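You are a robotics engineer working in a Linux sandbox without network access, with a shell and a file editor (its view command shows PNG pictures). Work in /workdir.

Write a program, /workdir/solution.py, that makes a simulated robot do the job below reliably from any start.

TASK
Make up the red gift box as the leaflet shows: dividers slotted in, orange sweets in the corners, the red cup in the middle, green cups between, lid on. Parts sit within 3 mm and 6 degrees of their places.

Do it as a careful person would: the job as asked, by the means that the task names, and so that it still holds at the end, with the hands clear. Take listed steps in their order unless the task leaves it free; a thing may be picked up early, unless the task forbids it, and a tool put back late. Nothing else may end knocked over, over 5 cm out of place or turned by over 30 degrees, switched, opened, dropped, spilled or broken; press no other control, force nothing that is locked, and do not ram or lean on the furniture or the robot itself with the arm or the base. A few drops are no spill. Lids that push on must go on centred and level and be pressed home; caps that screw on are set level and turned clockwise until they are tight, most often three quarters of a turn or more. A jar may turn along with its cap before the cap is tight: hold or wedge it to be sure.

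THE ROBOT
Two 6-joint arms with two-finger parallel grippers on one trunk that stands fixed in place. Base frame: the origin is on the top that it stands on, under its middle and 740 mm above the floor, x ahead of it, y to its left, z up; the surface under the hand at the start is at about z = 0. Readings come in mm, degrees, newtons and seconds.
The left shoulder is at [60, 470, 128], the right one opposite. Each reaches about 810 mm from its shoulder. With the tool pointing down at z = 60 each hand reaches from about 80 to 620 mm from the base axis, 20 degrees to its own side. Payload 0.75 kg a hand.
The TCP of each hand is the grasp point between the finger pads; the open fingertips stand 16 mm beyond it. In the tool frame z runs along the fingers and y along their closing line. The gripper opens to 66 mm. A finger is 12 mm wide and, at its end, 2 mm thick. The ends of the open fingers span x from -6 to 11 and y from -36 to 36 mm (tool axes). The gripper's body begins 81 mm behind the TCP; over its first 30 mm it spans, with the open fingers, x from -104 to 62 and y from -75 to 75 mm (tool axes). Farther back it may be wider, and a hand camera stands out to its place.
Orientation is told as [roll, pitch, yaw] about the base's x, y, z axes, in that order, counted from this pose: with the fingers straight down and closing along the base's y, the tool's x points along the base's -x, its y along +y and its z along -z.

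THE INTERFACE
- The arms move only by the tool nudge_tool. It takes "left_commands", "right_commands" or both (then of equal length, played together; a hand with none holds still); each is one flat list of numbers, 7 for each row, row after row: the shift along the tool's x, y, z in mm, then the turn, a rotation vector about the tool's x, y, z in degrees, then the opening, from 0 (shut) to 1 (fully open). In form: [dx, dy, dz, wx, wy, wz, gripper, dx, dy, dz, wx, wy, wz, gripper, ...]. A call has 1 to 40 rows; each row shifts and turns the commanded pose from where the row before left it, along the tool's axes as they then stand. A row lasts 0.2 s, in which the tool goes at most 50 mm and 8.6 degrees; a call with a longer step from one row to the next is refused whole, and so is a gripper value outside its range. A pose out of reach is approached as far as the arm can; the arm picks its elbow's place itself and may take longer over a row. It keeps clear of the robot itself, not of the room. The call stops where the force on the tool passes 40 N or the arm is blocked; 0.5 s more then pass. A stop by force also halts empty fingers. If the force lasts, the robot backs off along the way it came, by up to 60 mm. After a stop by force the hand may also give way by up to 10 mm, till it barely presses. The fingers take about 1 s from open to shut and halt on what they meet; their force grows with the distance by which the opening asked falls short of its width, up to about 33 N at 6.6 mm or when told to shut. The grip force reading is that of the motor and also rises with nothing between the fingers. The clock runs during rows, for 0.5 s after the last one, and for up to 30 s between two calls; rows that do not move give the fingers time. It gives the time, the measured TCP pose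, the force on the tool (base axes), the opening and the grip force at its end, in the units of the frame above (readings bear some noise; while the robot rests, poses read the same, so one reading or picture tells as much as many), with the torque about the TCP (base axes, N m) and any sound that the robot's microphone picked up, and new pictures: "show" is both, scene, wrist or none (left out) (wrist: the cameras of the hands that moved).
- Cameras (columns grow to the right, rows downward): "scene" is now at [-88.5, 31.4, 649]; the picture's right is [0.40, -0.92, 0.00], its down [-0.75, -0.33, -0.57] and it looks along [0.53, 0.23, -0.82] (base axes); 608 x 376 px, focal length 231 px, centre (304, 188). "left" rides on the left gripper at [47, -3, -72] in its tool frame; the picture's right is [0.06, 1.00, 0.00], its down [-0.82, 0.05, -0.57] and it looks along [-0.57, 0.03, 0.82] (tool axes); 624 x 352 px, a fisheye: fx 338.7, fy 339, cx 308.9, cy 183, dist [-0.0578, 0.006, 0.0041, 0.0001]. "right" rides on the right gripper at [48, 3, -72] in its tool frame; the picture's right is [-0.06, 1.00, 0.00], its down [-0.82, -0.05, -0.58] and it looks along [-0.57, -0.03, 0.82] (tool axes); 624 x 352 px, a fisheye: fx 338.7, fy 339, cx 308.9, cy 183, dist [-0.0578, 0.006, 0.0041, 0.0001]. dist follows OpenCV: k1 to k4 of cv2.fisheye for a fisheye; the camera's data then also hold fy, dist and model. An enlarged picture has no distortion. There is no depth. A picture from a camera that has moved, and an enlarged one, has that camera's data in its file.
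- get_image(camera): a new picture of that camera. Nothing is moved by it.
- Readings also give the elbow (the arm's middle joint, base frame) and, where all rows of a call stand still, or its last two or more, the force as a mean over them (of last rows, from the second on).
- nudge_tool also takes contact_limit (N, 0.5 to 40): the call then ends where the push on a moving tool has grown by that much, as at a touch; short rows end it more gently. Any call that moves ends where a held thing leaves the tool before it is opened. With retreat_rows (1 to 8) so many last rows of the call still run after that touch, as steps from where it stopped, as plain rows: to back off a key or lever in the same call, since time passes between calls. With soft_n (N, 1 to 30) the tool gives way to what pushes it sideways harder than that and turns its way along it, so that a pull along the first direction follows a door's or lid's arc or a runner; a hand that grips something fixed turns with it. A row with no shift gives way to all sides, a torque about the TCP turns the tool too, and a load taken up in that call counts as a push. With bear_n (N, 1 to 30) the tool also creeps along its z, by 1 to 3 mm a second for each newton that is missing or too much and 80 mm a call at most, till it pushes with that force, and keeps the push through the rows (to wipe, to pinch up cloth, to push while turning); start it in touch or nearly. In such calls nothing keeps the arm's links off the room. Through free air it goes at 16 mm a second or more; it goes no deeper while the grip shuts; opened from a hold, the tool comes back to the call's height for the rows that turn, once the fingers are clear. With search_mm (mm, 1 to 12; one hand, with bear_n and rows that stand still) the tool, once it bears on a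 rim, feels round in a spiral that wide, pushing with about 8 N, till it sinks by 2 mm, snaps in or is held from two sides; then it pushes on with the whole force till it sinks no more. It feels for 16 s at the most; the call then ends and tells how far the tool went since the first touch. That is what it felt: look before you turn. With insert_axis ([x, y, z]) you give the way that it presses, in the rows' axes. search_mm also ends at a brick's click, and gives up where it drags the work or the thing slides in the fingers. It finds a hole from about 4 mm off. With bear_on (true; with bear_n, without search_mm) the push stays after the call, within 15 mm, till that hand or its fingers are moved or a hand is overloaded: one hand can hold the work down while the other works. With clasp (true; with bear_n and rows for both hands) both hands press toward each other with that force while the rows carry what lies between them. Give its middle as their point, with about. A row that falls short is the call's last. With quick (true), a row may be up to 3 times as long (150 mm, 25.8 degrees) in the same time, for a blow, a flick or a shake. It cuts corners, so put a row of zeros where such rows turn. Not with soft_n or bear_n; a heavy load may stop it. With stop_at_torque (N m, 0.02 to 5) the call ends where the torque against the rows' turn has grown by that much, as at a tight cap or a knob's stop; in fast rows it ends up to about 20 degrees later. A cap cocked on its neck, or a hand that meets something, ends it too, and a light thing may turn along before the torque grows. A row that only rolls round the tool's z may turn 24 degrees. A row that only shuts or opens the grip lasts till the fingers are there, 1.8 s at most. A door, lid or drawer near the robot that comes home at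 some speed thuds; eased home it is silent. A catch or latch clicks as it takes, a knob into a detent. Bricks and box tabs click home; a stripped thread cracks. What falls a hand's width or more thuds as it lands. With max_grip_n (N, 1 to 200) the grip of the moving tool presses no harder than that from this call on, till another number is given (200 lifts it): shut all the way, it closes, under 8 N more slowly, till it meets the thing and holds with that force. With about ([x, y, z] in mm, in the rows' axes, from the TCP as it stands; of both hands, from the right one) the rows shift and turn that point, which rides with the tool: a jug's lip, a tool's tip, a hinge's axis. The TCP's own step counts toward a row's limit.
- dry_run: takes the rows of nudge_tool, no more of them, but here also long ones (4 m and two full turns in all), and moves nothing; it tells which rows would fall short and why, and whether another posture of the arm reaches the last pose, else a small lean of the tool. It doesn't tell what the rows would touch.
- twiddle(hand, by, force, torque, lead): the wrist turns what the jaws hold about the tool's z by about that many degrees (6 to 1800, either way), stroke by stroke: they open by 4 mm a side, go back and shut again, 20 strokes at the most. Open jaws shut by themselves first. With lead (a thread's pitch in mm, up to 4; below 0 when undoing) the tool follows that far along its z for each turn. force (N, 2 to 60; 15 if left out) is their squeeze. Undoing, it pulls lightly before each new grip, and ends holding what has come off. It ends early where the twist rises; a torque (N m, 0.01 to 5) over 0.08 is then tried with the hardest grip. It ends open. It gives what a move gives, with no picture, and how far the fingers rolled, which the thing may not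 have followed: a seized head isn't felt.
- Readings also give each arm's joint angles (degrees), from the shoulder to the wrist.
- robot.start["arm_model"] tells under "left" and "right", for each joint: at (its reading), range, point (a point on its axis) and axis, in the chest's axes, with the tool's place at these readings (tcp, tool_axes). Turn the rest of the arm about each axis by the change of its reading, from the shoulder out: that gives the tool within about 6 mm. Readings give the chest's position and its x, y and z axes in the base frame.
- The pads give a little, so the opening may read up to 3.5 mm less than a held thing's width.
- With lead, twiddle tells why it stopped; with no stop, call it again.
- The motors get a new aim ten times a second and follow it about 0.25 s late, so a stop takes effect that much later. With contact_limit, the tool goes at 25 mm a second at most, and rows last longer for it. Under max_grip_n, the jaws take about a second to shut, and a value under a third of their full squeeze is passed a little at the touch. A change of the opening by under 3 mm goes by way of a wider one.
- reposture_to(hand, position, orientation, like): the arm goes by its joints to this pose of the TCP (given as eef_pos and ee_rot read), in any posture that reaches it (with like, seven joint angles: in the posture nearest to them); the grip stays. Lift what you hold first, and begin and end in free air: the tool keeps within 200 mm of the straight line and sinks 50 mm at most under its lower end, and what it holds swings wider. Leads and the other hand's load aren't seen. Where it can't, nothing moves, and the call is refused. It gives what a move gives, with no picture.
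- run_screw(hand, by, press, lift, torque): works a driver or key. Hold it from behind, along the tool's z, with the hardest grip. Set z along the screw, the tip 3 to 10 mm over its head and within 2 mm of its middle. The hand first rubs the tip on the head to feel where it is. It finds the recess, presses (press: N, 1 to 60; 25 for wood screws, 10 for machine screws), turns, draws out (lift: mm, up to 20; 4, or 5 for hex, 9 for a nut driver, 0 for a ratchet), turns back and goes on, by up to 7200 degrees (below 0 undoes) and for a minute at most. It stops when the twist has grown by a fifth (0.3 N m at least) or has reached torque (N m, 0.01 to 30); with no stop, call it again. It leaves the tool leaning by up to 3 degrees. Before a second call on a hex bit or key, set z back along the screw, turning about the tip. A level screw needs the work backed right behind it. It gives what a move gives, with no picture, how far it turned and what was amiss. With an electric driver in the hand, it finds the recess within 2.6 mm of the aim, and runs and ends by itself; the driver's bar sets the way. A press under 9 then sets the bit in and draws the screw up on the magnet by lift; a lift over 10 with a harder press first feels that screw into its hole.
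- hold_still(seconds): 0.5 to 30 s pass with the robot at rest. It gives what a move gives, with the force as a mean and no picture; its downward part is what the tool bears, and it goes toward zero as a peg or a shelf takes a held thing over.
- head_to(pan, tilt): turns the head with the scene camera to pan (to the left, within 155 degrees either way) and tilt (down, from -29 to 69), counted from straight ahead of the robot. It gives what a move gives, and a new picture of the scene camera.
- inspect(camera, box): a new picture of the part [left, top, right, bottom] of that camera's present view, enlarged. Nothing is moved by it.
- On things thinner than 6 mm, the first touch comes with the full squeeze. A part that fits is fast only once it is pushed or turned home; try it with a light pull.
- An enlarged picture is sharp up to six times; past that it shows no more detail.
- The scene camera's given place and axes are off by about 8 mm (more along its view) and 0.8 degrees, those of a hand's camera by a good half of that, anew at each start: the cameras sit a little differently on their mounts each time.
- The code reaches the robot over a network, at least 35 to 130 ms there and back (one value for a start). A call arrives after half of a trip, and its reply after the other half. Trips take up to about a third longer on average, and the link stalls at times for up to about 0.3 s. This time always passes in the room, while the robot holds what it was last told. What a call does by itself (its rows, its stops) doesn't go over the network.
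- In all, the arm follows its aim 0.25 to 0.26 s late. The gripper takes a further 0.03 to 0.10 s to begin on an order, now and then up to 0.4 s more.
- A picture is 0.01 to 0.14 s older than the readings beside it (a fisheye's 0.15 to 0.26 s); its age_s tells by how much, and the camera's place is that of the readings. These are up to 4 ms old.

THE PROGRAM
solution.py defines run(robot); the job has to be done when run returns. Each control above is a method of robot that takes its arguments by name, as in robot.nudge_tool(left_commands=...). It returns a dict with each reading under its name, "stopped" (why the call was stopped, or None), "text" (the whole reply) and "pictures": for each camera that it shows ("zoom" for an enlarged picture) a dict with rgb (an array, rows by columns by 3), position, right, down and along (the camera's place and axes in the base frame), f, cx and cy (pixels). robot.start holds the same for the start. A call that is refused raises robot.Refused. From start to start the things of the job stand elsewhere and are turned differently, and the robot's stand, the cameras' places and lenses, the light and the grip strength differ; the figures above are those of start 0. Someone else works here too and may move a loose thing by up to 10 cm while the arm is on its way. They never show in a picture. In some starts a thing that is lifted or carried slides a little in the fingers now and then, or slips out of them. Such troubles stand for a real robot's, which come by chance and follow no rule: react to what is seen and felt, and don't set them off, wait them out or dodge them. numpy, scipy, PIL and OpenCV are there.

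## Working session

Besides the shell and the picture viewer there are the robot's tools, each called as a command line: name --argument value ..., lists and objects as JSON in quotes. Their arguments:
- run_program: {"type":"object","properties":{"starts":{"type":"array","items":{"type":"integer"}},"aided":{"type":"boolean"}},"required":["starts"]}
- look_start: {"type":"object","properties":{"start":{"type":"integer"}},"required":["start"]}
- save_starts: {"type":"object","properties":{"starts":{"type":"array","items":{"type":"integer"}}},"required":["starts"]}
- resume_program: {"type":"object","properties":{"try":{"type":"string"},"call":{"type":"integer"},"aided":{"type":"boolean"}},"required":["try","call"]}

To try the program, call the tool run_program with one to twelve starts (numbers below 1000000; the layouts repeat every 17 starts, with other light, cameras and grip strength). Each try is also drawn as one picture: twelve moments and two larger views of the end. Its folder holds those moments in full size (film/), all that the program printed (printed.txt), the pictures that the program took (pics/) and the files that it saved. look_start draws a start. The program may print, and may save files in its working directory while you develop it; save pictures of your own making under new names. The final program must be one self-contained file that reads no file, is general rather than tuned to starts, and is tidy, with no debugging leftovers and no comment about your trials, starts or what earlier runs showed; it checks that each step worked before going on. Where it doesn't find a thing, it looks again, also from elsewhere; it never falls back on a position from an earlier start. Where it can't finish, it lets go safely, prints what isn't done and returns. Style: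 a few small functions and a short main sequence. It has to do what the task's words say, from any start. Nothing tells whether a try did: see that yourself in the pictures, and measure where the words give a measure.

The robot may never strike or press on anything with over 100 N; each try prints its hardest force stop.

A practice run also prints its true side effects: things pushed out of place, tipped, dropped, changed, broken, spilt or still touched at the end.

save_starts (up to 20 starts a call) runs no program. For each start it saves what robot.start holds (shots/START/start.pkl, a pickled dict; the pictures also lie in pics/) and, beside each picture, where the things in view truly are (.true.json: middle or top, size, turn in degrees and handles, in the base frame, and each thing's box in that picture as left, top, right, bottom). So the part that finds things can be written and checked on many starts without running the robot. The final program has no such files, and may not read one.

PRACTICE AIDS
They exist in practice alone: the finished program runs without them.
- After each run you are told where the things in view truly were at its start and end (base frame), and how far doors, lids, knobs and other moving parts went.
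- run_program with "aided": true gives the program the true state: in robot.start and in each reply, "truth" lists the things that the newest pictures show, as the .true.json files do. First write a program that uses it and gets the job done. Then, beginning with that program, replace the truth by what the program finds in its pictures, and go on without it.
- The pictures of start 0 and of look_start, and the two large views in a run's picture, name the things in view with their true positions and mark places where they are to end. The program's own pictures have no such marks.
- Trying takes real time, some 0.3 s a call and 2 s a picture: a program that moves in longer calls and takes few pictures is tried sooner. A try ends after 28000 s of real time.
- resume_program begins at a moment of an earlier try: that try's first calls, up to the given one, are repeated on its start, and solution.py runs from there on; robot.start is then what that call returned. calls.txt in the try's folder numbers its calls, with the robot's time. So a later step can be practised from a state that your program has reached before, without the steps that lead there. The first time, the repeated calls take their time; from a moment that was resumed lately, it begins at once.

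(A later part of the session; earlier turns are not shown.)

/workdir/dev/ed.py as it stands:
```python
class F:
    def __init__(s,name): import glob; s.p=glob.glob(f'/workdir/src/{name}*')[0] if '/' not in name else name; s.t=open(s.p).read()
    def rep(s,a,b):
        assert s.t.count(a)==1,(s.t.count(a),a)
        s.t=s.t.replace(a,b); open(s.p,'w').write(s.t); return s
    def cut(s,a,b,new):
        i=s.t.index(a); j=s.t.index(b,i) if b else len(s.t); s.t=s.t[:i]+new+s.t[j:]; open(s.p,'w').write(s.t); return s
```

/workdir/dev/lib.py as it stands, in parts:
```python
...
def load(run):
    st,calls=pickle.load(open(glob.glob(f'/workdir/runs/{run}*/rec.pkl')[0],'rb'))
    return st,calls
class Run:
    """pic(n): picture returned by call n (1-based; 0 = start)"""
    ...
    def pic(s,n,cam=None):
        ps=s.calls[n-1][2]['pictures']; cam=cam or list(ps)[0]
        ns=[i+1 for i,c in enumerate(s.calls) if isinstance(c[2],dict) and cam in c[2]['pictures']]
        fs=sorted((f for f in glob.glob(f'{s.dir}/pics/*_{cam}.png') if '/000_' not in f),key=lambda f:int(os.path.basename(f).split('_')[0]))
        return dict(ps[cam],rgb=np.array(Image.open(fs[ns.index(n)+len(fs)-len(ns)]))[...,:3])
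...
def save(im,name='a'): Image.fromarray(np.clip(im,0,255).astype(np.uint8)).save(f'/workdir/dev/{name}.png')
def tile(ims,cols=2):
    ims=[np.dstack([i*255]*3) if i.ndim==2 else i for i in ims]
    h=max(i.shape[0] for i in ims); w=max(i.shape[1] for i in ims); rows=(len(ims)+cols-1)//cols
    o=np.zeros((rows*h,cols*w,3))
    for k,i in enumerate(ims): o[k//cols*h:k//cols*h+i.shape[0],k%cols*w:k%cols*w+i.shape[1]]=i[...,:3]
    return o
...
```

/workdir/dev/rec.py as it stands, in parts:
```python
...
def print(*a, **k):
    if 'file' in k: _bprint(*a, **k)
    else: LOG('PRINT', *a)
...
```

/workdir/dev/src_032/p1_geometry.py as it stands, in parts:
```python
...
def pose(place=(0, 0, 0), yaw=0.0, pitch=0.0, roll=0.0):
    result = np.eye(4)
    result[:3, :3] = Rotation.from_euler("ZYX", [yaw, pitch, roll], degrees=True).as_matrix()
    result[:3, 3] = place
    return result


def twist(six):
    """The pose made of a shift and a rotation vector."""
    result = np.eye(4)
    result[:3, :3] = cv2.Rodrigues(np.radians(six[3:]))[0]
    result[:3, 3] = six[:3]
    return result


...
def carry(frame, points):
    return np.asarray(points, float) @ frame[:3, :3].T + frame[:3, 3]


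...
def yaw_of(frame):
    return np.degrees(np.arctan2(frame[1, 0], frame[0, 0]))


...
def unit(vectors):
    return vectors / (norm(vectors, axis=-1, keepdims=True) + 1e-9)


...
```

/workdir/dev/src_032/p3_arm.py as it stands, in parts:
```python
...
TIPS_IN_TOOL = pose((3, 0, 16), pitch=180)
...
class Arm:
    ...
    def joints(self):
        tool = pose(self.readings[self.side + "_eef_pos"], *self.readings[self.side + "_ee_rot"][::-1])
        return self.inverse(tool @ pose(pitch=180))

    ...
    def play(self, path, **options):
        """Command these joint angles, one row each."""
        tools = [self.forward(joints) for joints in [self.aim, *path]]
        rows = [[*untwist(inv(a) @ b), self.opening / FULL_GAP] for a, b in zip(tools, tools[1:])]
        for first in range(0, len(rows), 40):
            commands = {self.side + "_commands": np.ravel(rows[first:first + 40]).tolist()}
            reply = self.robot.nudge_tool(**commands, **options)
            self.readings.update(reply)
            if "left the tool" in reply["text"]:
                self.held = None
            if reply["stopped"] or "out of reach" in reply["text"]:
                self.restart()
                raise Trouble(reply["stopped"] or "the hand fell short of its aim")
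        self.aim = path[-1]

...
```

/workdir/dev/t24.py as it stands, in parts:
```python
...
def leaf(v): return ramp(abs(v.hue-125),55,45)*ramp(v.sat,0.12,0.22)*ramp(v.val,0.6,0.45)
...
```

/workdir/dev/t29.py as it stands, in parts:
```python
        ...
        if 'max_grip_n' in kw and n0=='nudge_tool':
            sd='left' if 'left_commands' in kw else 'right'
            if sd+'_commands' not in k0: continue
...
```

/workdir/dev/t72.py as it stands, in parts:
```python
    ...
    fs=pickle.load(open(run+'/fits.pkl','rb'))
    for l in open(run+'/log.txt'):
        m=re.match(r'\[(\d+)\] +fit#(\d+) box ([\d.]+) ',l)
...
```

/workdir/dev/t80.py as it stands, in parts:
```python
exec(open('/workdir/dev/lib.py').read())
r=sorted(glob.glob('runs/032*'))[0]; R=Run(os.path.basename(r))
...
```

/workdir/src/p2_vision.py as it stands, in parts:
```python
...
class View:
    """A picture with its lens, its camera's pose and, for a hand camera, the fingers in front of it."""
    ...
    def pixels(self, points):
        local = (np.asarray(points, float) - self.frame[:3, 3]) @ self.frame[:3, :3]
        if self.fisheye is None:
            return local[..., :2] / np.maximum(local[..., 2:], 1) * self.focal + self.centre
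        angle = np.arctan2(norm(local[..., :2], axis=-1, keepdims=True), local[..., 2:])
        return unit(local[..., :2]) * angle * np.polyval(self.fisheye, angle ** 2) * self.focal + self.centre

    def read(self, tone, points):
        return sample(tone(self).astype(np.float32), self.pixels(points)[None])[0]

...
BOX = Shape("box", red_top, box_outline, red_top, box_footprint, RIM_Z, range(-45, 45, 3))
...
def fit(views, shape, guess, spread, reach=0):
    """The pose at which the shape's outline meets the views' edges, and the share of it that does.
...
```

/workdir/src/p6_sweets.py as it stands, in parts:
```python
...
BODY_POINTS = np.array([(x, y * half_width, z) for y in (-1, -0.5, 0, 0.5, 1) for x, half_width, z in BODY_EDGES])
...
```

View /workdir/runs/034_start309/film.png

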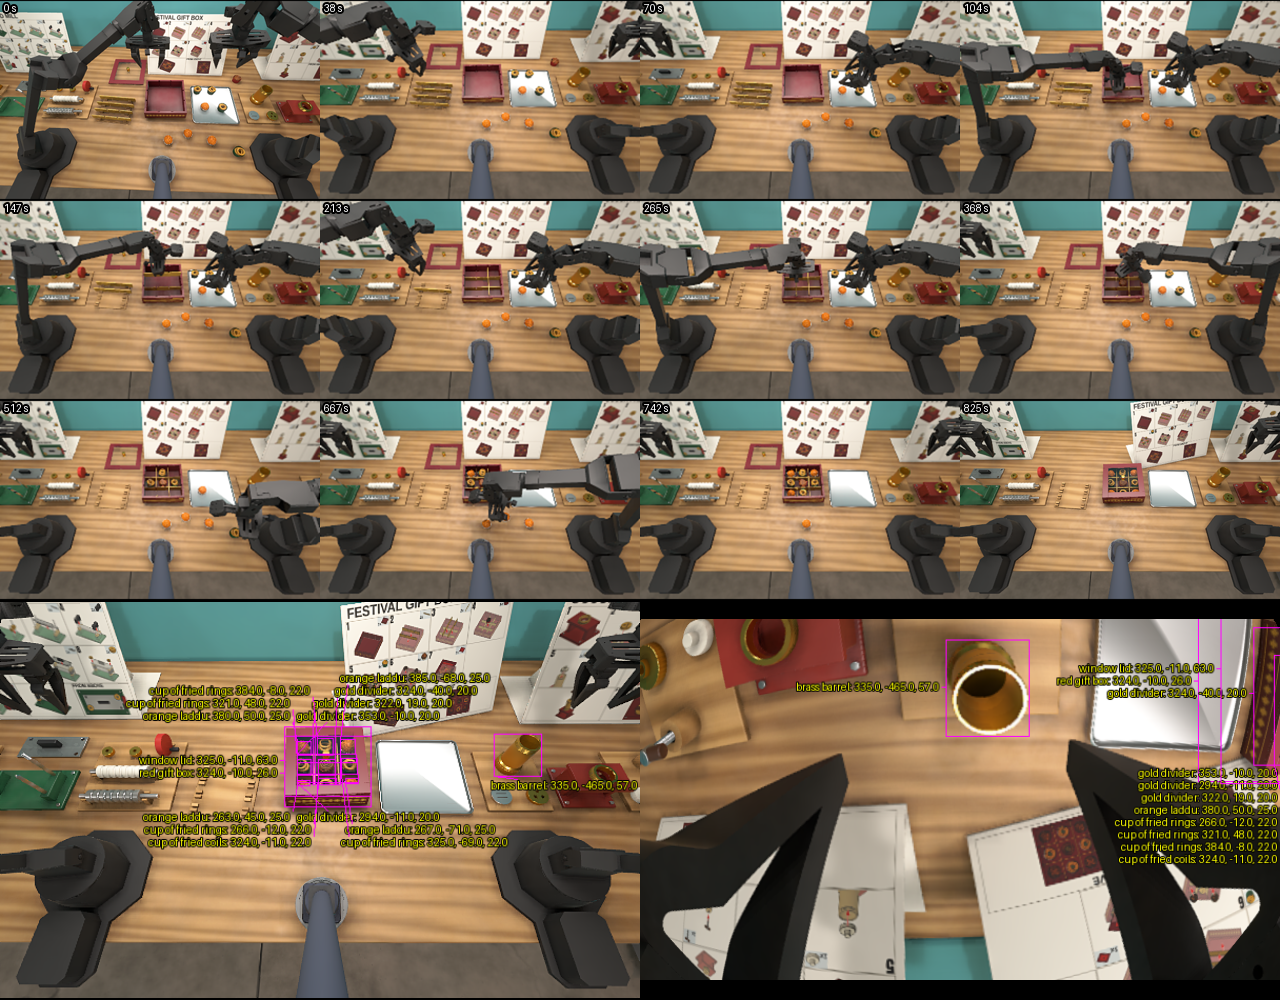

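```bash
cd /workdir && cat > dev/firstlast.py <<'E'
exec(open('/workdir/dev/lib.py').read())
ims=[]
for d in sorted(glob.glob('/workdir/runs/'+sys.argv[1])):
    fs=sorted(glob.glob(d+'/film/*.png'))
    for f in (fs[1],fs[-1]):
        im=np.array(Image.open(f))[...,:3]; h,w=im.shape[:2]
        im=cv2.resize(im[:int(h*0.5)],(400,int(400*h*0.5/w)),interpolation=cv2.INTER_AREA).copy()
        cv2.putText(im,d[-3:],(2,12),0,0.45,(0,0,255),1); ims.append(im)
save(tile(ims,4))
E
python dev/firstlast.py '034*'; tail -48 runs/034_start309/calls.txt | tr '\n' ';'; ls runs/034_start309/pics | sort -n | tail -25 | tr '\n' ' '
```

```text
585 763.6 s nudge_tool;586 763.7 s get_image;587 765.4 s nudge_tool;588 766.8 s nudge_tool;589 768.2 s nudge_tool;590 770.2 s nudge_tool;591 771.6 s nudge_tool;592 771.7 s get_image;593 772.4 s inspect;594 774.0 s nudge_tool;595 776.6 s nudge_tool;596 776.7 s get_image;597 777.3 s inspect;598 777.4 s inspect;599 777.5 s inspect;600 777.5 s inspect;601 781.8 s nudge_tool;602 782.8 s nudge_tool;603 782.8 s get_image;604 784.5 s nudge_tool;605 787.0 s nudge_tool;606 788.6 s nudge_tool;607 791.8 s nudge_tool;608 794.5 s nudge_tool;609 795.7 s nudge_tool;610 795.8 s inspect;611 795.8 s inspect;612 797.0 s nudge_tool;613 798.4 s nudge_tool;614 799.8 s nudge_tool;615 801.1 s nudge_tool;616 802.5 s nudge_tool;617 804.1 s nudge_tool;618 805.5 s nudge_tool;619 805.5 s inspect;620 805.6 s inspect;621 807.4 s nudge_tool;622 809.0 s nudge_tool;623 810.9 s nudge_tool;624 812.5 s nudge_tool;625 815.3 s nudge_tool;626 818.2 s nudge_tool;627 819.0 s reposture_to;628 819.1 s inspect;629 819.2 s inspect;630 821.8 s nudge_tool;631 824.6 s nudge_tool;632 825.4 s reposture_to;643_zoom.png 646_right.json 646_right.png 647_zoom.json 647_zoom.png 648_zoom.json 648_zoom.png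 649_zoom.json 649_zoom.png 650_zoom.json 650_zoom.png 654_left.json 654_left.png 661_zoom.json 661_zoom.png 662_zoom.json 662_zoom.png 670_zoom.json 670_zoom.png 671_zoom.json 671_zoom.png 679_zoom.json 679_zoom.png 680_zoom.json 680_zoom.png 
```

View /workdir/dev/a.png

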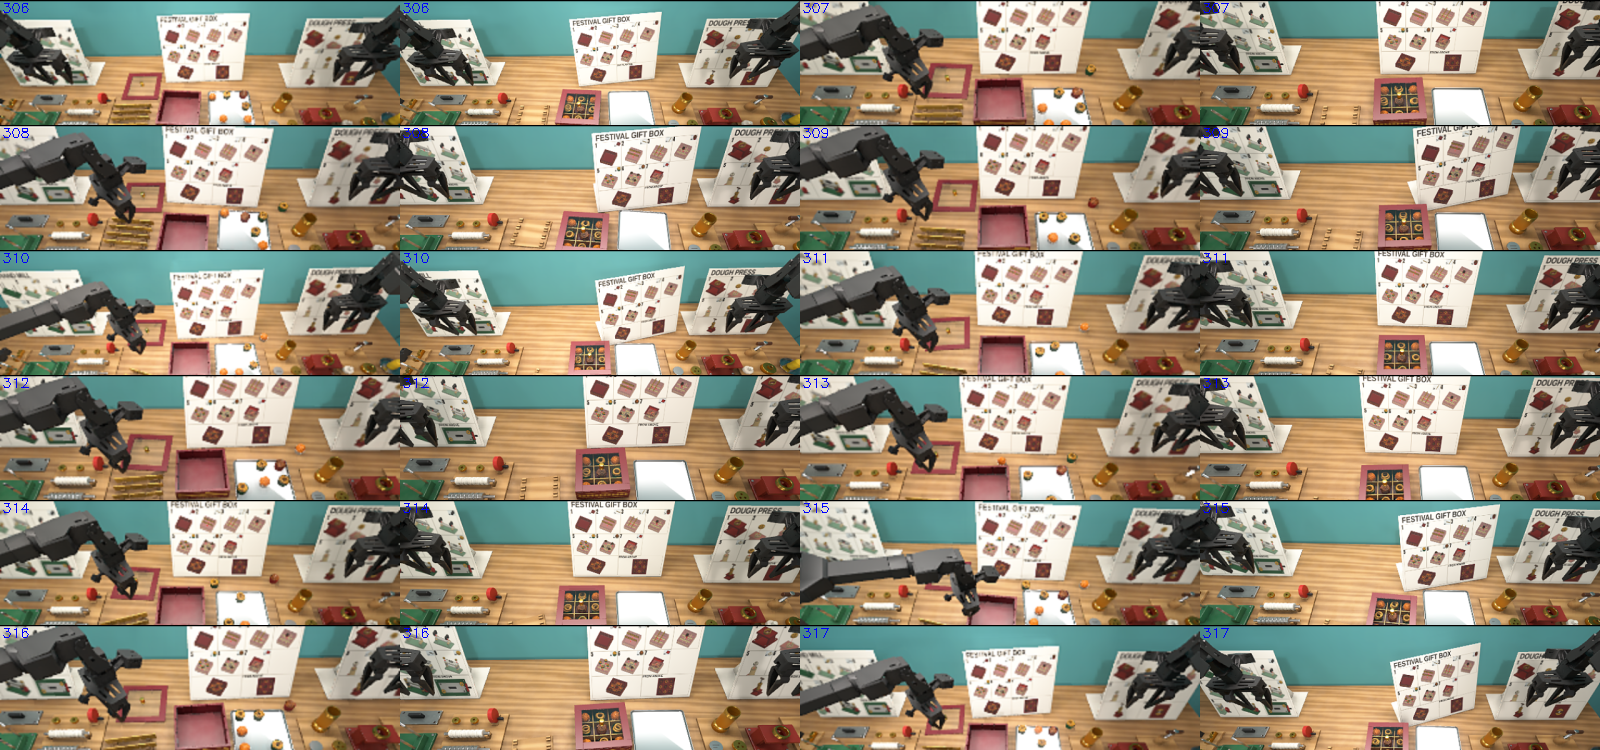

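```bash
cd /workdir && python - <<'E'
exec(open('/workdir/dev/lib.py').read())
d='runs/034_start309/pics/'
ims=[np.array(Image.open(d+f))[...,:3] for f in ('649_zoom.png','650_zoom.png','654_left.png','661_zoom.png','662_zoom.png','679_zoom.png')]
save(cv2.resize(tile(ims,3),None,fx=.8,fy=.8,interpolation=cv2.INTER_AREA))
ims=[]
for s in (306,308,310,315,317):
    fs=sorted(glob.glob(f'runs/034_start{s}/film/*.png'))
    for f in (fs[1],fs[6],fs[-2],fs[-1]):
        im=np.array(Image.open(f))[...,:3]; h,w=im.shape[:2]
        im=cv2.resize(im[:int(h*0.5)],(400,int(400*h*0.5/w)),interpolation=cv2.INTER_AREA).copy()
        cv2.putText(im,str(s)+' '+f.split('_')[-1][:-4],(2,12),0,0.45,(0,0,255),1); ims.append(im)
save(tile(ims,4),'b')
E
grep -l -i "leaflet" shots/*/pics/*.true.json | head; python - <<'E'
import json,glob,collections
c=collections.Counter()
for f in glob.glob('/workdir/shots/*/pics/*.true.json'):
    j=json.load(open(f)); j=j if isinstance(j,list) else j.get('things',j)
    for t in j: c[t['name']]+=1
print(c)
E
```

```text
Counter({'gold divider': 168, 'orange laddu': 168, 'cup of fried rings': 168, 'red gift box': 42, 'cup of fried coils': 42, 'window lid': 42, 'square steel tray': 27, 'brass barrel': 9, 'divider rack': 6})
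```

View /workdir/dev/a.png

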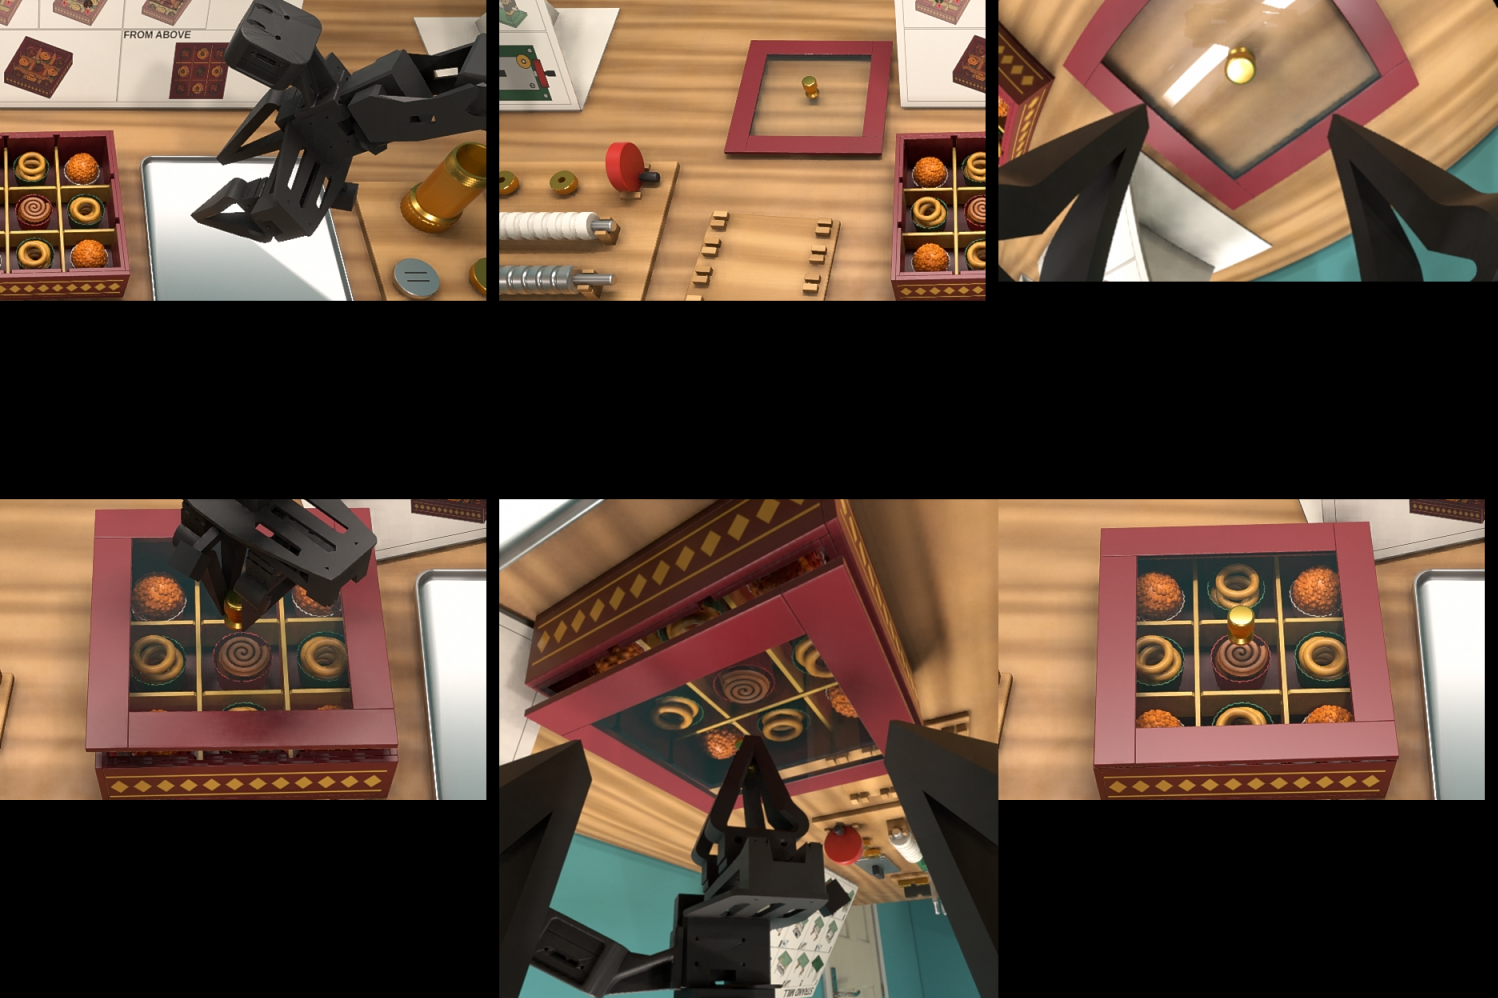

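View /workdir/dev/b.png

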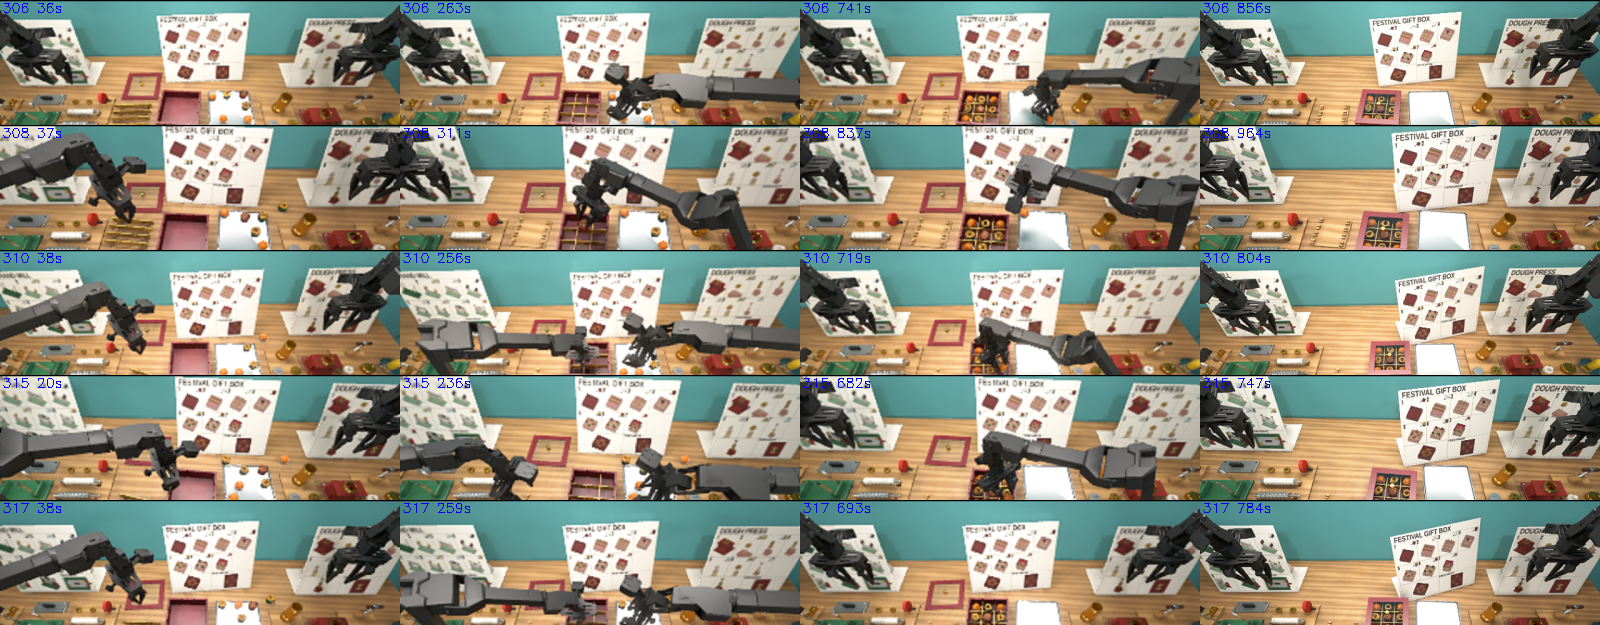

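```bash
cd /workdir && cat > dev/t81.py <<'E'
exec(open('/workdir/dev/lib.py').read())
ims=[]
for d in sorted(glob.glob('/workdir/runs/'+sys.argv[1])):
    R=Run(os.path.basename(d))
    ns=[i+1 for i,c in enumerate(R.calls) if c[0]=='get_image' and c[1].get('camera')=='scene']
    h=[i+1 for i,c in enumerate(R.calls) if c[0]=='head_to'][0]
    a,b=(cv2.GaussianBlur(R.pic(n,'scene')['rgb'].astype(np.float32),(0,0),.7) for n in (h,ns[int(sys.argv[2])]))
    D=abs(a-b).max(2); im=b.mean(2,keepdims=True).repeat(3,2)*.6; im[...,0]=np.where(D>14,255,im[...,0])
    im=im[:250].copy(); cv2.putText(im,d[-3:],(2,12),0,0.45,(0,255,255),1); ims.append(im)
save(cv2.resize(tile(ims,3),None,fx=.9,fy=.9,interpolation=cv2.INTER_AREA))
E
python dev/t81.py '032*' -2
```

```text
(no output)
```

View /workdir/dev/a.png

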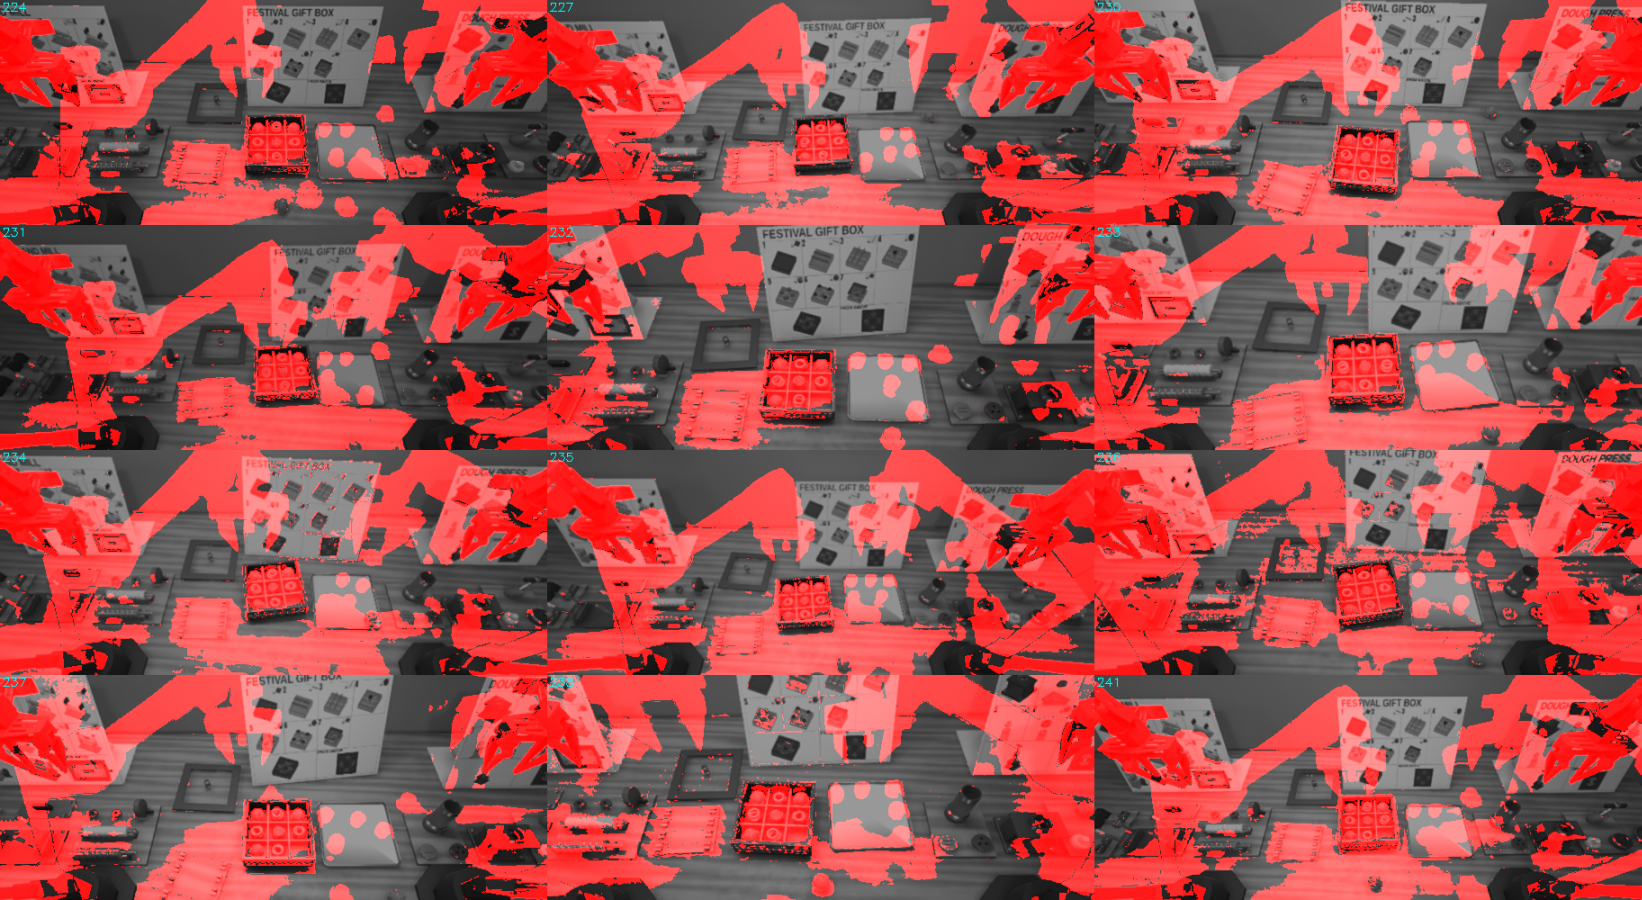

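```bash
cd /workdir && cat > dev/leaf.py <<'E'
exec(open('/workdir/dev/lib.py').read())
def ray(v,p): return v.frame[:3,:3]@np.r_[(np.array(p)-v.centre)/v.focal,1]
def onz(v,p,z): r=ray(v,p); return v.frame[:3,3]+r*(z-v.frame[2,3])/r[2]
def quad(v):
    m=((v.sat<.2)&(v.val>.55)).astype(np.uint8); m=cv2.morphologyEx(m,cv2.MORPH_OPEN,np.ones((3,3)))
    n,lab,st,_=cv2.connectedComponentsWithStats(m); c=v.pixels(np.array([560,-80,120.]))
    ks=[k for k in range(1,n) if st[k,0]<c[0]<st[k,0]+st[k,2] and st[k,1]<c[1]<st[k,1]+st[k,3]]
    k=max(ks,key=lambda k:st[k,4]); h=cv2.convexHull(np.argwhere(lab==k)[:,::-1].astype(np.int32))[:,0]
    return [h[np.argmax(h@d)] for d in ((-1,1),(1,1),(1,-1),(-1,-1))]
def scenes(R): return [i+1 for i,c in enumerate(R.calls) if c[0]=='get_image' and c[1].get('camera')=='scene']
def corr(R):
    L=pickle.load(open(R.dir+'/fits.pkl','rb'))
    for name,g,sp,re,F,vs in L[::-1]:
        c,gn,fr,fi=vs[0]
        if fi is None and name=='BOX': return fr@inv(View(R.pic(c)).frame),gn
if __name__=='__main__':
  seen=set()
  for d in sorted(glob.glob('/workdir/runs/03[12]*'),key=lambda d:int(d.split('start')[1])%17):
    R=Run(os.path.basename(d)); lay=int(d.split('start')[1])%17
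    if lay in seen or len(scenes(R))<9: continue
    seen.add(lay); C,gn=corr(R); n=scenes(R)[0]; v=View(R.pic(n,'scene'),gn); v.frame=C@v.frame
    T=R.calls[n-1][2]['truth']; b=[t for t in T if t['name']=='red gift box'][0]; l=[t for t in T if t['name']=='window lid'][0]
    B=fit([v],BOX,pose((*b['centre'][:2],0),b['yaw']),(20,20,.01,.01,.01,2),12).frame; v.frame=pose(np.r_[b['centre'][:2]-B[:2,3],0])@v.frame
    q=quad(v); a,c=onz(v,q[0],2),onz(v,q[1],2); w=norm(a-c)
    z=min(range(100,400),key=lambda z:abs(norm(onz(v,q[2],z)-onz(v,q[3],z))-w))
    print(lay,'box',b['centre'][:2],'lid',l['centre'][:2],l['yaw'],'BL',a[:2],'BR',c[:2],'w %d'%w,'TL',onz(v,q[3],z) if q[3][1]>2 and q[2][1]>2 else '', 'gap y %d'%(l['centre'][1]-96-a[1]),'gap x %d'%(a[0]-96-b['centre'][0]))
E
python dev/leaf.py
```

```text
0 box [322.0, 108.0] lid [490.0, 328.0] -89.0 BL [521.2 202.3] BR [ 541.7 -215.5] w 418 TL  gap y 29 gap x 103Traceback (most recent call last):
  File "/workdir/dev/leaf.py", line 22, in <module>
    T=R.calls[n-1][2]['truth']; b=[t for t in T if t['name']=='red gift box'][0]; l=[t for t in T if t['name']=='window lid'][0]
                                  ~~~~~~~~~~~~~~~~~~~~~~~~~~~~~~~~~~~~~~~~~~~^^^
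IndexError: list index out of range
```

```bash
cd /workdir && python - <<'E'
exec(open('dev/ed.py').read())
F('dev/leaf.py').rep("""    if lay in seen or len(scenes(R))<9: continue
""","""    if lay in seen or len(scenes(R))<9 or not {'red gift box','window lid'}<={t['name'] for t in R.calls[scenes(R)[0]-1][2]['truth']}: continue
""").rep("/workdir/runs/03[12]*')","/workdir/runs/03[12]*')+glob.glob('/workdir/runs/026*')")
E
python dev/leaf.py
```

```text
0 box [322.0, 108.0] lid [490.0, 328.0] -89.0 BL [521.2 202.3] BR [ 541.7 -215.5] w 418 TL  gap y 29 gap x 103
2 box [306.0, 61.0] lid [539.0, 267.0] -90.0 BL [515.6 152.7] BR [ 488.4 -265.6] w 419 TL [661.8 143.2 265. ] gap y 18 gap x 113
3 box [325.0, -8.0] lid [519.0, 205.0] -91.0 BL [508.8  89.6] BR [ 510.4 -329.5] w 419 TL [650.4  91.9 265. ] gap y 19 gap x 87
4 box [305.0, 45.0] lid [511.0, 289.0] -91.0 BL [469.6 118.2] BR [ 490.  -303.1] w 421 TL [623.8 125.6 260. ] gap y 74 gap x 68
6 box [344.0, -2.0] lid [465.0, 225.0] -93.0 BL [495.8  59.1] BR [ 511.5 -359.8] w 419 TL [639.7  65.5 265. ] gap y 69 gap x 55
8 box [319.0, 67.0] lid [470.0, 283.0] -93.0 BL [519.8 114.3] BR [ 522.4 -303. ] w 417 TL [663.2 118.6 266. ] gap y 72 gap x 104
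11 box [275.0, 57.0] lid [430.0, 286.0] -87.0 BL [446.4 146.9] BR [ 486.7 -275.3] w 424 TL  gap y 43 gap x 75
12 box [317.0, 13.0] lid [485.0, 236.0] -94.0 BL [458.5  -9.3] BR [ 470.2 -429.8] w 420 TL [612.3  -3.9 263. ] gap y 149 gap x 45
15 box [327.0, 4.0] lid [488.0, 242.0] -91.0 BL [536.8  70.2] BR [ 509.5 -345.2] w 416 TL  gap y 75 gap x 113
```

```bash
cd /workdir && cat > dev/t82.py <<'E'
__name__='x'; exec(open('/workdir/dev/leaf.py').read())
out={}
for d in sorted(glob.glob('/workdir/runs/03[12]*')+glob.glob('/workdir/runs/02[2346]*'),key=lambda d:int(d.split('start')[1])%17):
    R=Run(os.path.basename(d)); lay=int(d.split('start')[1])%17; ns=scenes(R)
    if len(ns)<9: continue
    try:
        C,gn=corr(R); n=ns[0]; v=View(R.pic(n,'scene'),gn); v.frame=C@v.frame
        L=pickle.load(open(R.dir+'/fits.pkl','rb'))
        B=[f[4] for f in L if f[0]=='BOX' and f[5][0][3] is None][-1]; Ld=[f[1] for f in L if f[0]=='LID'][0]
        q=quad(v); a,c=onz(v,q[0],2),onz(v,q[1],2); w=norm(a-c)
    except Exception as e: print(d,e); continue
    m=np.zeros(v.val.shape,np.uint8); cv2.fillConvexPoly(m,np.int32(q),255); m=cv2.erode(m,np.ones((7,7)))
    G=[cv2.cvtColor(R.pic(k,'scene')['rgb'],cv2.COLOR_RGB2GRAY) for k in ns]
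    h=[i+1 for i,c_ in enumerate(R.calls) if c_[0]=='head_to'][0]; G0=cv2.cvtColor(R.pic(h,'scene')['rgb'],cv2.COLOR_RGB2GRAY)
    p=cv2.goodFeaturesToTrack(G[0],80,.02,4,mask=m)
    sh=[np.percentile(norm(cv2.calcOpticalFlowPyrLK(G[0],g,p,None,winSize=(11,11),maxLevel=lv)[0]-p,axis=2),pc)*3.3 for g,pc,lv in [(G0,25,0)]+[(g,70,3) for g in G[1:]]]
    print(lay,os.path.basename(d)[:3],d[-3:],'box',B[:2,3].astype(int),'lid',Ld[:2,3].astype(int),'BL',a[:2].astype(int),'BR',c[:2].astype(int),'w%d'%w,'gy %d'%(Ld[1,3]-96-a[1]),'gx %d'%(a[0]-96-B[0,3]),'mm',*['%d'%s for s in sh])
    out[os.path.basename(d)]=(lay,B,Ld,a,c)
pickle.dump(out,open('dev/leaves.pkl','wb'))
E
python dev/t82.py
```

```text
0 032 238 box [316 115] lid [483 335] BL [516 208] BR [ 536 -209] w418 gy 31 gx 103 mm 0 0 0 0 0 0 0 0 0 0 0 0 144
0 031 221 box [324 111] lid [495 329] BL [526 199] BR [ 540 -216] w416 gy 33 gx 106 mm 0 0 0 0 0 0 0 0 0 0 0 0 86
1 031 222 box [345   8] lid [475 230] BL [518  89] BR [ 514 -330] w419 gy 44 gx 77 mm 0 0 0 0 0 0 0 0 0 0
2 031 223 box [309  64] lid [541 271] BL [518 155] BR [ 491 -262] w419 gy 20 gx 112 mm 0 0 0 0 0 0 0 0 0 0 0 0 0 141
3 032 224 box [331  -9] lid [526 206] BL [514  90] BR [ 516 -328] w419 gy 20 gx 87 mm 0 0 0 0 0 0 0 0 0 0 144
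3 032 241 box [320   2] lid [504 211] BL [490  90] BR [ 504 -328] w419 gy 24 gx 74 mm 0 0 0 0 0 0 0 0 0 0 0 0 0 0 0 0 0 151
4 031 225 box [322  51] lid [527 296] BL [485 124] BR [ 506 -296] w421 gy 75 gx 67 mm 0 0 0 0 0 0 0 0 0 116
5 031 226 box [327  -5] lid [474 235] BL [528  99] BR [ 521 -318] w418 gy 39 gx 105 mm 0 0 0 0 0 0 0 0 0 0 0 0 0 0 0 0 0
6 032 227 box [336  -4] lid [457 223] BL [488  57] BR [ 504 -361] w419 gy 70 gx 55 mm 0 0 0 0 0 0 0 0 0 0
6 031 t91 box [344  -7] lid [470 220] BL [501  54] BR [ 517 -369] w424 gy 69 gx 60 mm 0 0 0 0 0 0 0 0 0 0
7 031 228 box [278  50] lid [460 281] BL [499 155] BR [ 495 -268] w424 gy 29 gx 124 mm 0 0 0 0 0 0 0 0 0 0 0
8 031 229 box [305  71] lid [458 293] BL [507 123] BR [ 510 -293] w417 gy 74 gx 106 mm 0 0 0 0 0 0 0 0 0 0 0 0 0
9 031 196 box [259  13] lid [504 231] BL [499  86] BR [ 490 -332] w419 gy 48 gx 144 mm 0 0 0 0 0 0 0 0 0 0 0 0 149
9 032 230 box [270   7] lid [516 227] BL [510  79] BR [ 505 -339] w418 gy 51 gx 143 mm 0 0 0 0 0 0 0 0 0 115
10 032 231 box [311 -33] lid [460 200] BL [478   2] BR [ 491 -421] w423 gy 102 gx 71 mm 0 0 0 0 0 0 0 0 0 0 0
11 032 232 box [276  57] lid [429 288] BL [445 148] BR [ 485 -274] w424 gy 44 gx 73 mm 0 0 0 0 0 0 0 0 0 157
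12 031 199 box [312  -2] lid [481 222] BL [454 -22] BR [ 466 -442] w420 gy 148 gx 45 mm 0 0 0 0 0 0 0 0 0 0 0
12 032 233 box [316   9] lid [485 238] BL [461  -6] BR [ 473 -428] w422 gy 148 gx 48 mm 0 0 0 0 0 0 0 0 0 0
13 031 200 box [337  -6] lid [480 225] BL [514 101] BR [ 495 -322] w424 gy 28 gx 81 mm 0 0 0 0 0 10 10 10 10 143
13 032 234 box [350   0] lid [496 232] BL [528 108] BR [ 504 -314] w423 gy 27 gx 82 mm 0 0 0 0 0 1 1 1 1 1 1 111
14 032 235 box [316  60] lid [477 300] BL [498  82] BR [ 507 -336] w418 gy 122 gx 86 mm 0 0 0 0 0 0 0 0 0 0 0
15 032 236 box [334   4] lid [492 245] BL [544  70] BR [ 516 -344] w416 gy 78 gx 113 mm 0 0 0 0 0 0 0 0 0 0
16 032 237 box [271 -12] lid [452 213] BL [463  67] BR [ 519 -349] w421 gy 49 gx 96 mm 0 0 0 0 0 0 0 0 0 157
```

```bash
cd /workdir && cat > dev/t83.py <<'E'
__name__='x'; exec(open('/workdir/dev/leaf.py').read())
LV=pickle.load(open('dev/leaves.pkl','rb'))
def clear(P,a,c):
    u=unit(a-c); nrm=np.array([u[1],-u[0],0]); up=nrm*np.sin(np.radians(28.3))+np.array([0,0,np.cos(np.radians(28.3))]); n=np.cross(u,up); n*=-np.sign(n[0])
    Q=P-c; s,t,f=Q@u,Q@up,Q@n
    return np.max([f,-s,s-norm(a-c),t-300],0)
LP=np.array([(x,y,-12) for x in np.linspace(-96,96,9) for y in np.linspace(-96,96,9)])
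for name,(lay,B,Ld,a,c) in LV.items():
    if not name.startswith(tuple(sys.argv[1:])): continue
    R=Run(name); L=pickle.load(open(R.dir+'/fits.pkl','rb'))
    hand=lambda r,s: pose(r[s+'_eef_pos'],*r[s+'_ee_rot'][::-1])@pose(pitch=180)@TIPS_IN_TOOL
    known={cl:fi[0] for f in L for cl,g,fr,fi in f[5] if fi is not None}
    last=dict(R.start); fix={'left':np.eye(4),'right':np.eye(4)}; res=[]
    steps=[(int(l[1:l.index(']')]),l.split('STEP')[1].split()[0]) for l in open(R.dir+'/log.txt') if 'STEP' in l]
    for i,(nm,kw,r) in enumerate(R.calls):
        if not isinstance(r,dict): continue
        if i+1 in known: s=kw['camera']; fix[s]=inv(hand(last,s))@known[i+1]
        if nm=='nudge_tool':
            s='left' if 'left_commands' in kw else 'right'; T=hand(last,s)@inv(TIPS_IN_TOOL); best=(999,)
            for row in np.reshape(kw[s+'_commands'],(-1,7)):
                T=T@twist(row[:6]); H=T@TIPS_IN_TOOL@fix[s]; cl=clear(carry(H,BODY_POINTS),a,c)
                if cl.min()<best[0]: best=(cl.min(),i+1,s[0],H[:3,3].astype(int),int(yaw_of(H)),BODY_POINTS[cl.argmin()].astype(int))
            res.append((*best,[n for k,n in steps if k<=i][-1]))
        last.update(r)
    out={}
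    for x in sorted(res,key=lambda x:x[0]): out.setdefault(x[-1],x)
    print(lay,name[-3:],' | '.join('%s %d'%(k[:3],x[0])+(' c%d %s %s y%d %s'%x[1:6] if x[0]<25 else '') for k,x in list(out.items())[:4]))
E
python dev/t83.py 03
```

```text
0 238 lid 32 | ora 97 | gre 108 | div 132
0 221 lid 38 | ora 102 | gre 109 | div 134
1 222 gre 0 c412 r [ 516 -388   21] y120 [  0 -75  82] | lid 52 | red 59 | div 103
2 223 lid 18 c674 l [502 218 100] y-44 [104  35  97] | gre 35 | red 69 | ora 89
3 224 lid 12 c617 l [526 202  16] y-47 [104 -35  97] | red 39 | gre 92 | div 121
3 241 lid 14 c864 l [502 208  12] y-46 [104 -35 115] | red 44 | gre 91 | ora 106
4 225 lid 23 c551 l [455 188  97] y-45 [104  35  97] | ora 49 | gre 76 | red 77
5 226 ora 16 c757 r [ 502 -390   19] y119 [  0 -75  82] | lid 52 | gre 102 | div 134
6 227 ora 33 | lid 48 | red 56 | div 88
6 t91 ora 39 | lid 51 | red 60 | gre 90
7 228 lid 34 | gre 38 | ora 90 | red 94
8 229 red 57 | lid 64 | gre 81 | div 126
9 196 ora 20 c611 r [ 452 -417   36] y90 [ 30 -75  97] | lid 35 | gre 79 | red 124
9 230 ora 34 | lid 38 | gre 80 | red 129
10 231 red 50 | lid 52 | gre 76 | div 94
11 232 lid 30 | gre 78 | ora 84 | red 94
12 199 lid 51 | red 55 | gre 71 | div 79
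12 233 lid 54 | red 55 | gre 60 | div 81
13 200 gre -3 c392 r [ 502 -374   24] y119 [  0 -75  82] | lid 13 c576 l [509 159  97] y-40 [104  17  97] | red 78 | div 110
13 234 gre 10 c403 r [ 511 -367   22] y135 [-30 -75  97] | lid 34 | red 75 | ora 80
14 235 red 72 | lid 73 | gre 90 | ora 106
15 236 gre 35 | lid 68 | red 100 | ora 106
16 237 lid 39 | ora 74 | red 94 | gre 106
```

```bash
cd /workdir && cat dev/slips.py; python dev/slips.py 2>&1 | tail -40; for s in 310 316; do tail -62 runs/034_start$s/calls.txt | awk '{printf "%s %s %s;", $1,$2,substr($4,1,3)}'; echo;  ls runs/034_start$s/pics/*.png | xargs -n1 basename | sort -n | tail -18 | tr '\n' ' '; echo; done
```

```text
exec(open('/workdir/dev/lib.py').read())
for run in sorted(sum((glob.glob('/workdir/runs/%s*'%a) for a in sys.argv[1:]),[])):
    R=Run(os.path.basename(run))
    for i,(n,kw,r) in enumerate(R.calls):
        if isinstance(r,dict) and r.get('stopped'):
            sd='left' if 'left_commands' in kw else 'right'
            j=max(k for k in range(i) if 'max_grip_n' in R.calls[k][1]); g=R.calls[j][2]
            p=np.array(r[sd+'_eef_pos']); T=[t for c in R.calls[i:i+14] for t in (c[2].get('truth') or [])]
            t=min(T[::-1],key=lambda t:norm(t['centre'][:2]-p[:2])+('box' in t['name'] or 'tray' in t['name'])*99,default=None)
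            print(run[-7:],i+1,sd[0],r['stopped'][11:55],'gap',g[sd+'_finger_gap'],'F',g[sd+'_grip_force'],'dt %.1f'%(r['time_s']-g['time_s']),'calls',i-j,'d',p-g[sd+'_eef_pos'],'at',p[:2],'->',t and (t['name'][-6:],t['centre'],t['tilt']))
542 721.3 nud;543 723.3 nud;544 724.9 nud;545 725.0 get;546 725.5 ins;547 727.2 nud;548 729.8 nud;549 730.0 get;550 730.5 ins;551 730.6 ins;552 730.7 ins;553 730.9 ins;554 734.5 nud;555 735.5 nud;556 735.6 get;557 737.3 nud;558 740.1 nud;559 741.5 nud;560 743.1 nud;561 744.8 nud;562 747.3 nud;563 748.1 rep;564 749.5 nud;565 751.5 nud;566 753.5 nud;567 756.5 nud;568 759.4 nud;569 760.2 rep;570 760.3 ins;571 760.5 get;572 761.0 ins;573 761.1 ins;574 761.3 ins;575 761.4 ins;576 764.9 nud;577 766.0 nud;578 766.1 get;579 767.9 nud;580 770.7 nud;581 772.3 nud;582 775.6 nud;583 778.6 nud;584 779.8 nud;585 779.9 ins;586 780.0 ins;587 781.5 nud;588 783.0 nud;589 784.4 nud;590 784.5 ins;591 784.6 ins;592 786.5 nud;593 788.1 nud;594 790.1 nud;595 791.7 nud;596 794.1 nud;597 797.0 nud;598 797.8 rep;599 797.9 ins;600 798.0 ins;601 800.4 nud;602 803.2 nud;603 804.1 rep;
600_zoom.png 601_zoom.png 602_zoom.png 603_zoom.png 606_left.png 621_zoom.png 622_right.png 623_zoom.png 624_zoom.png 625_zoom.png 626_zoom.png 629_left.png 636_zoom.png 637_zoom.png 641_zoom.png 642_zoom.png 651_zoom.png 652_zoom.png 
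663 890.4 nud;664 890.5 get;665 892.2 nud;666 894.8 nud;667 896.4 nud;668 898.9 nud;669 899.7 rep;670 901.1 nud;671 903.1 nud;672 905.1 nud;673 907.5 nud;674 910.3 nud;675 911.1 rep;676 911.3 ins;677 911.5 get;678 912.2 ins;679 912.4 ins;680 912.5 ins;681 912.6 ins;682 916.4 nud;683 917.4 nud;684 917.5 get;685 919.3 nud;686 921.9 nud;687 923.3 nud;688 924.7 nud;689 927.7 nud;690 930.5 nud;691 931.7 nud;692 931.8 ins;693 932.0 ins;694 933.4 nud;695 934.8 nud;696 936.2 nud;697 937.6 nud;698 939.0 nud;699 940.4 nud;700 940.5 ins;701 940.7 ins;702 942.1 nud;703 943.5 nud;704 945.0 nud;705 946.5 nud;706 947.9 nud;707 949.3 nud;708 950.7 nud;709 952.1 nud;710 953.5 nud;711 953.6 ins;712 953.8 ins;713 955.9 nud;714 957.3 nud;715 959.3 nud;716 960.9 nud;717 963.7 nud;718 966.5 nud;719 967.3 rep;720 967.5 ins;721 967.6 ins;722 970.3 nud;723 973.1 nud;724 973.9 rep;
713_zoom.png 714_zoom.png 717_left.png 730_zoom.png 731_right.png 732_zoom.png 733_zoom.png 734_zoom.png 735_zoom.png 738_left.png 746_zoom.png 747_zoom.png 754_zoom.png 755_zoom.png 765_zoom.png 766_zoom.png 775_zoom.png 776_zoom.png 
```

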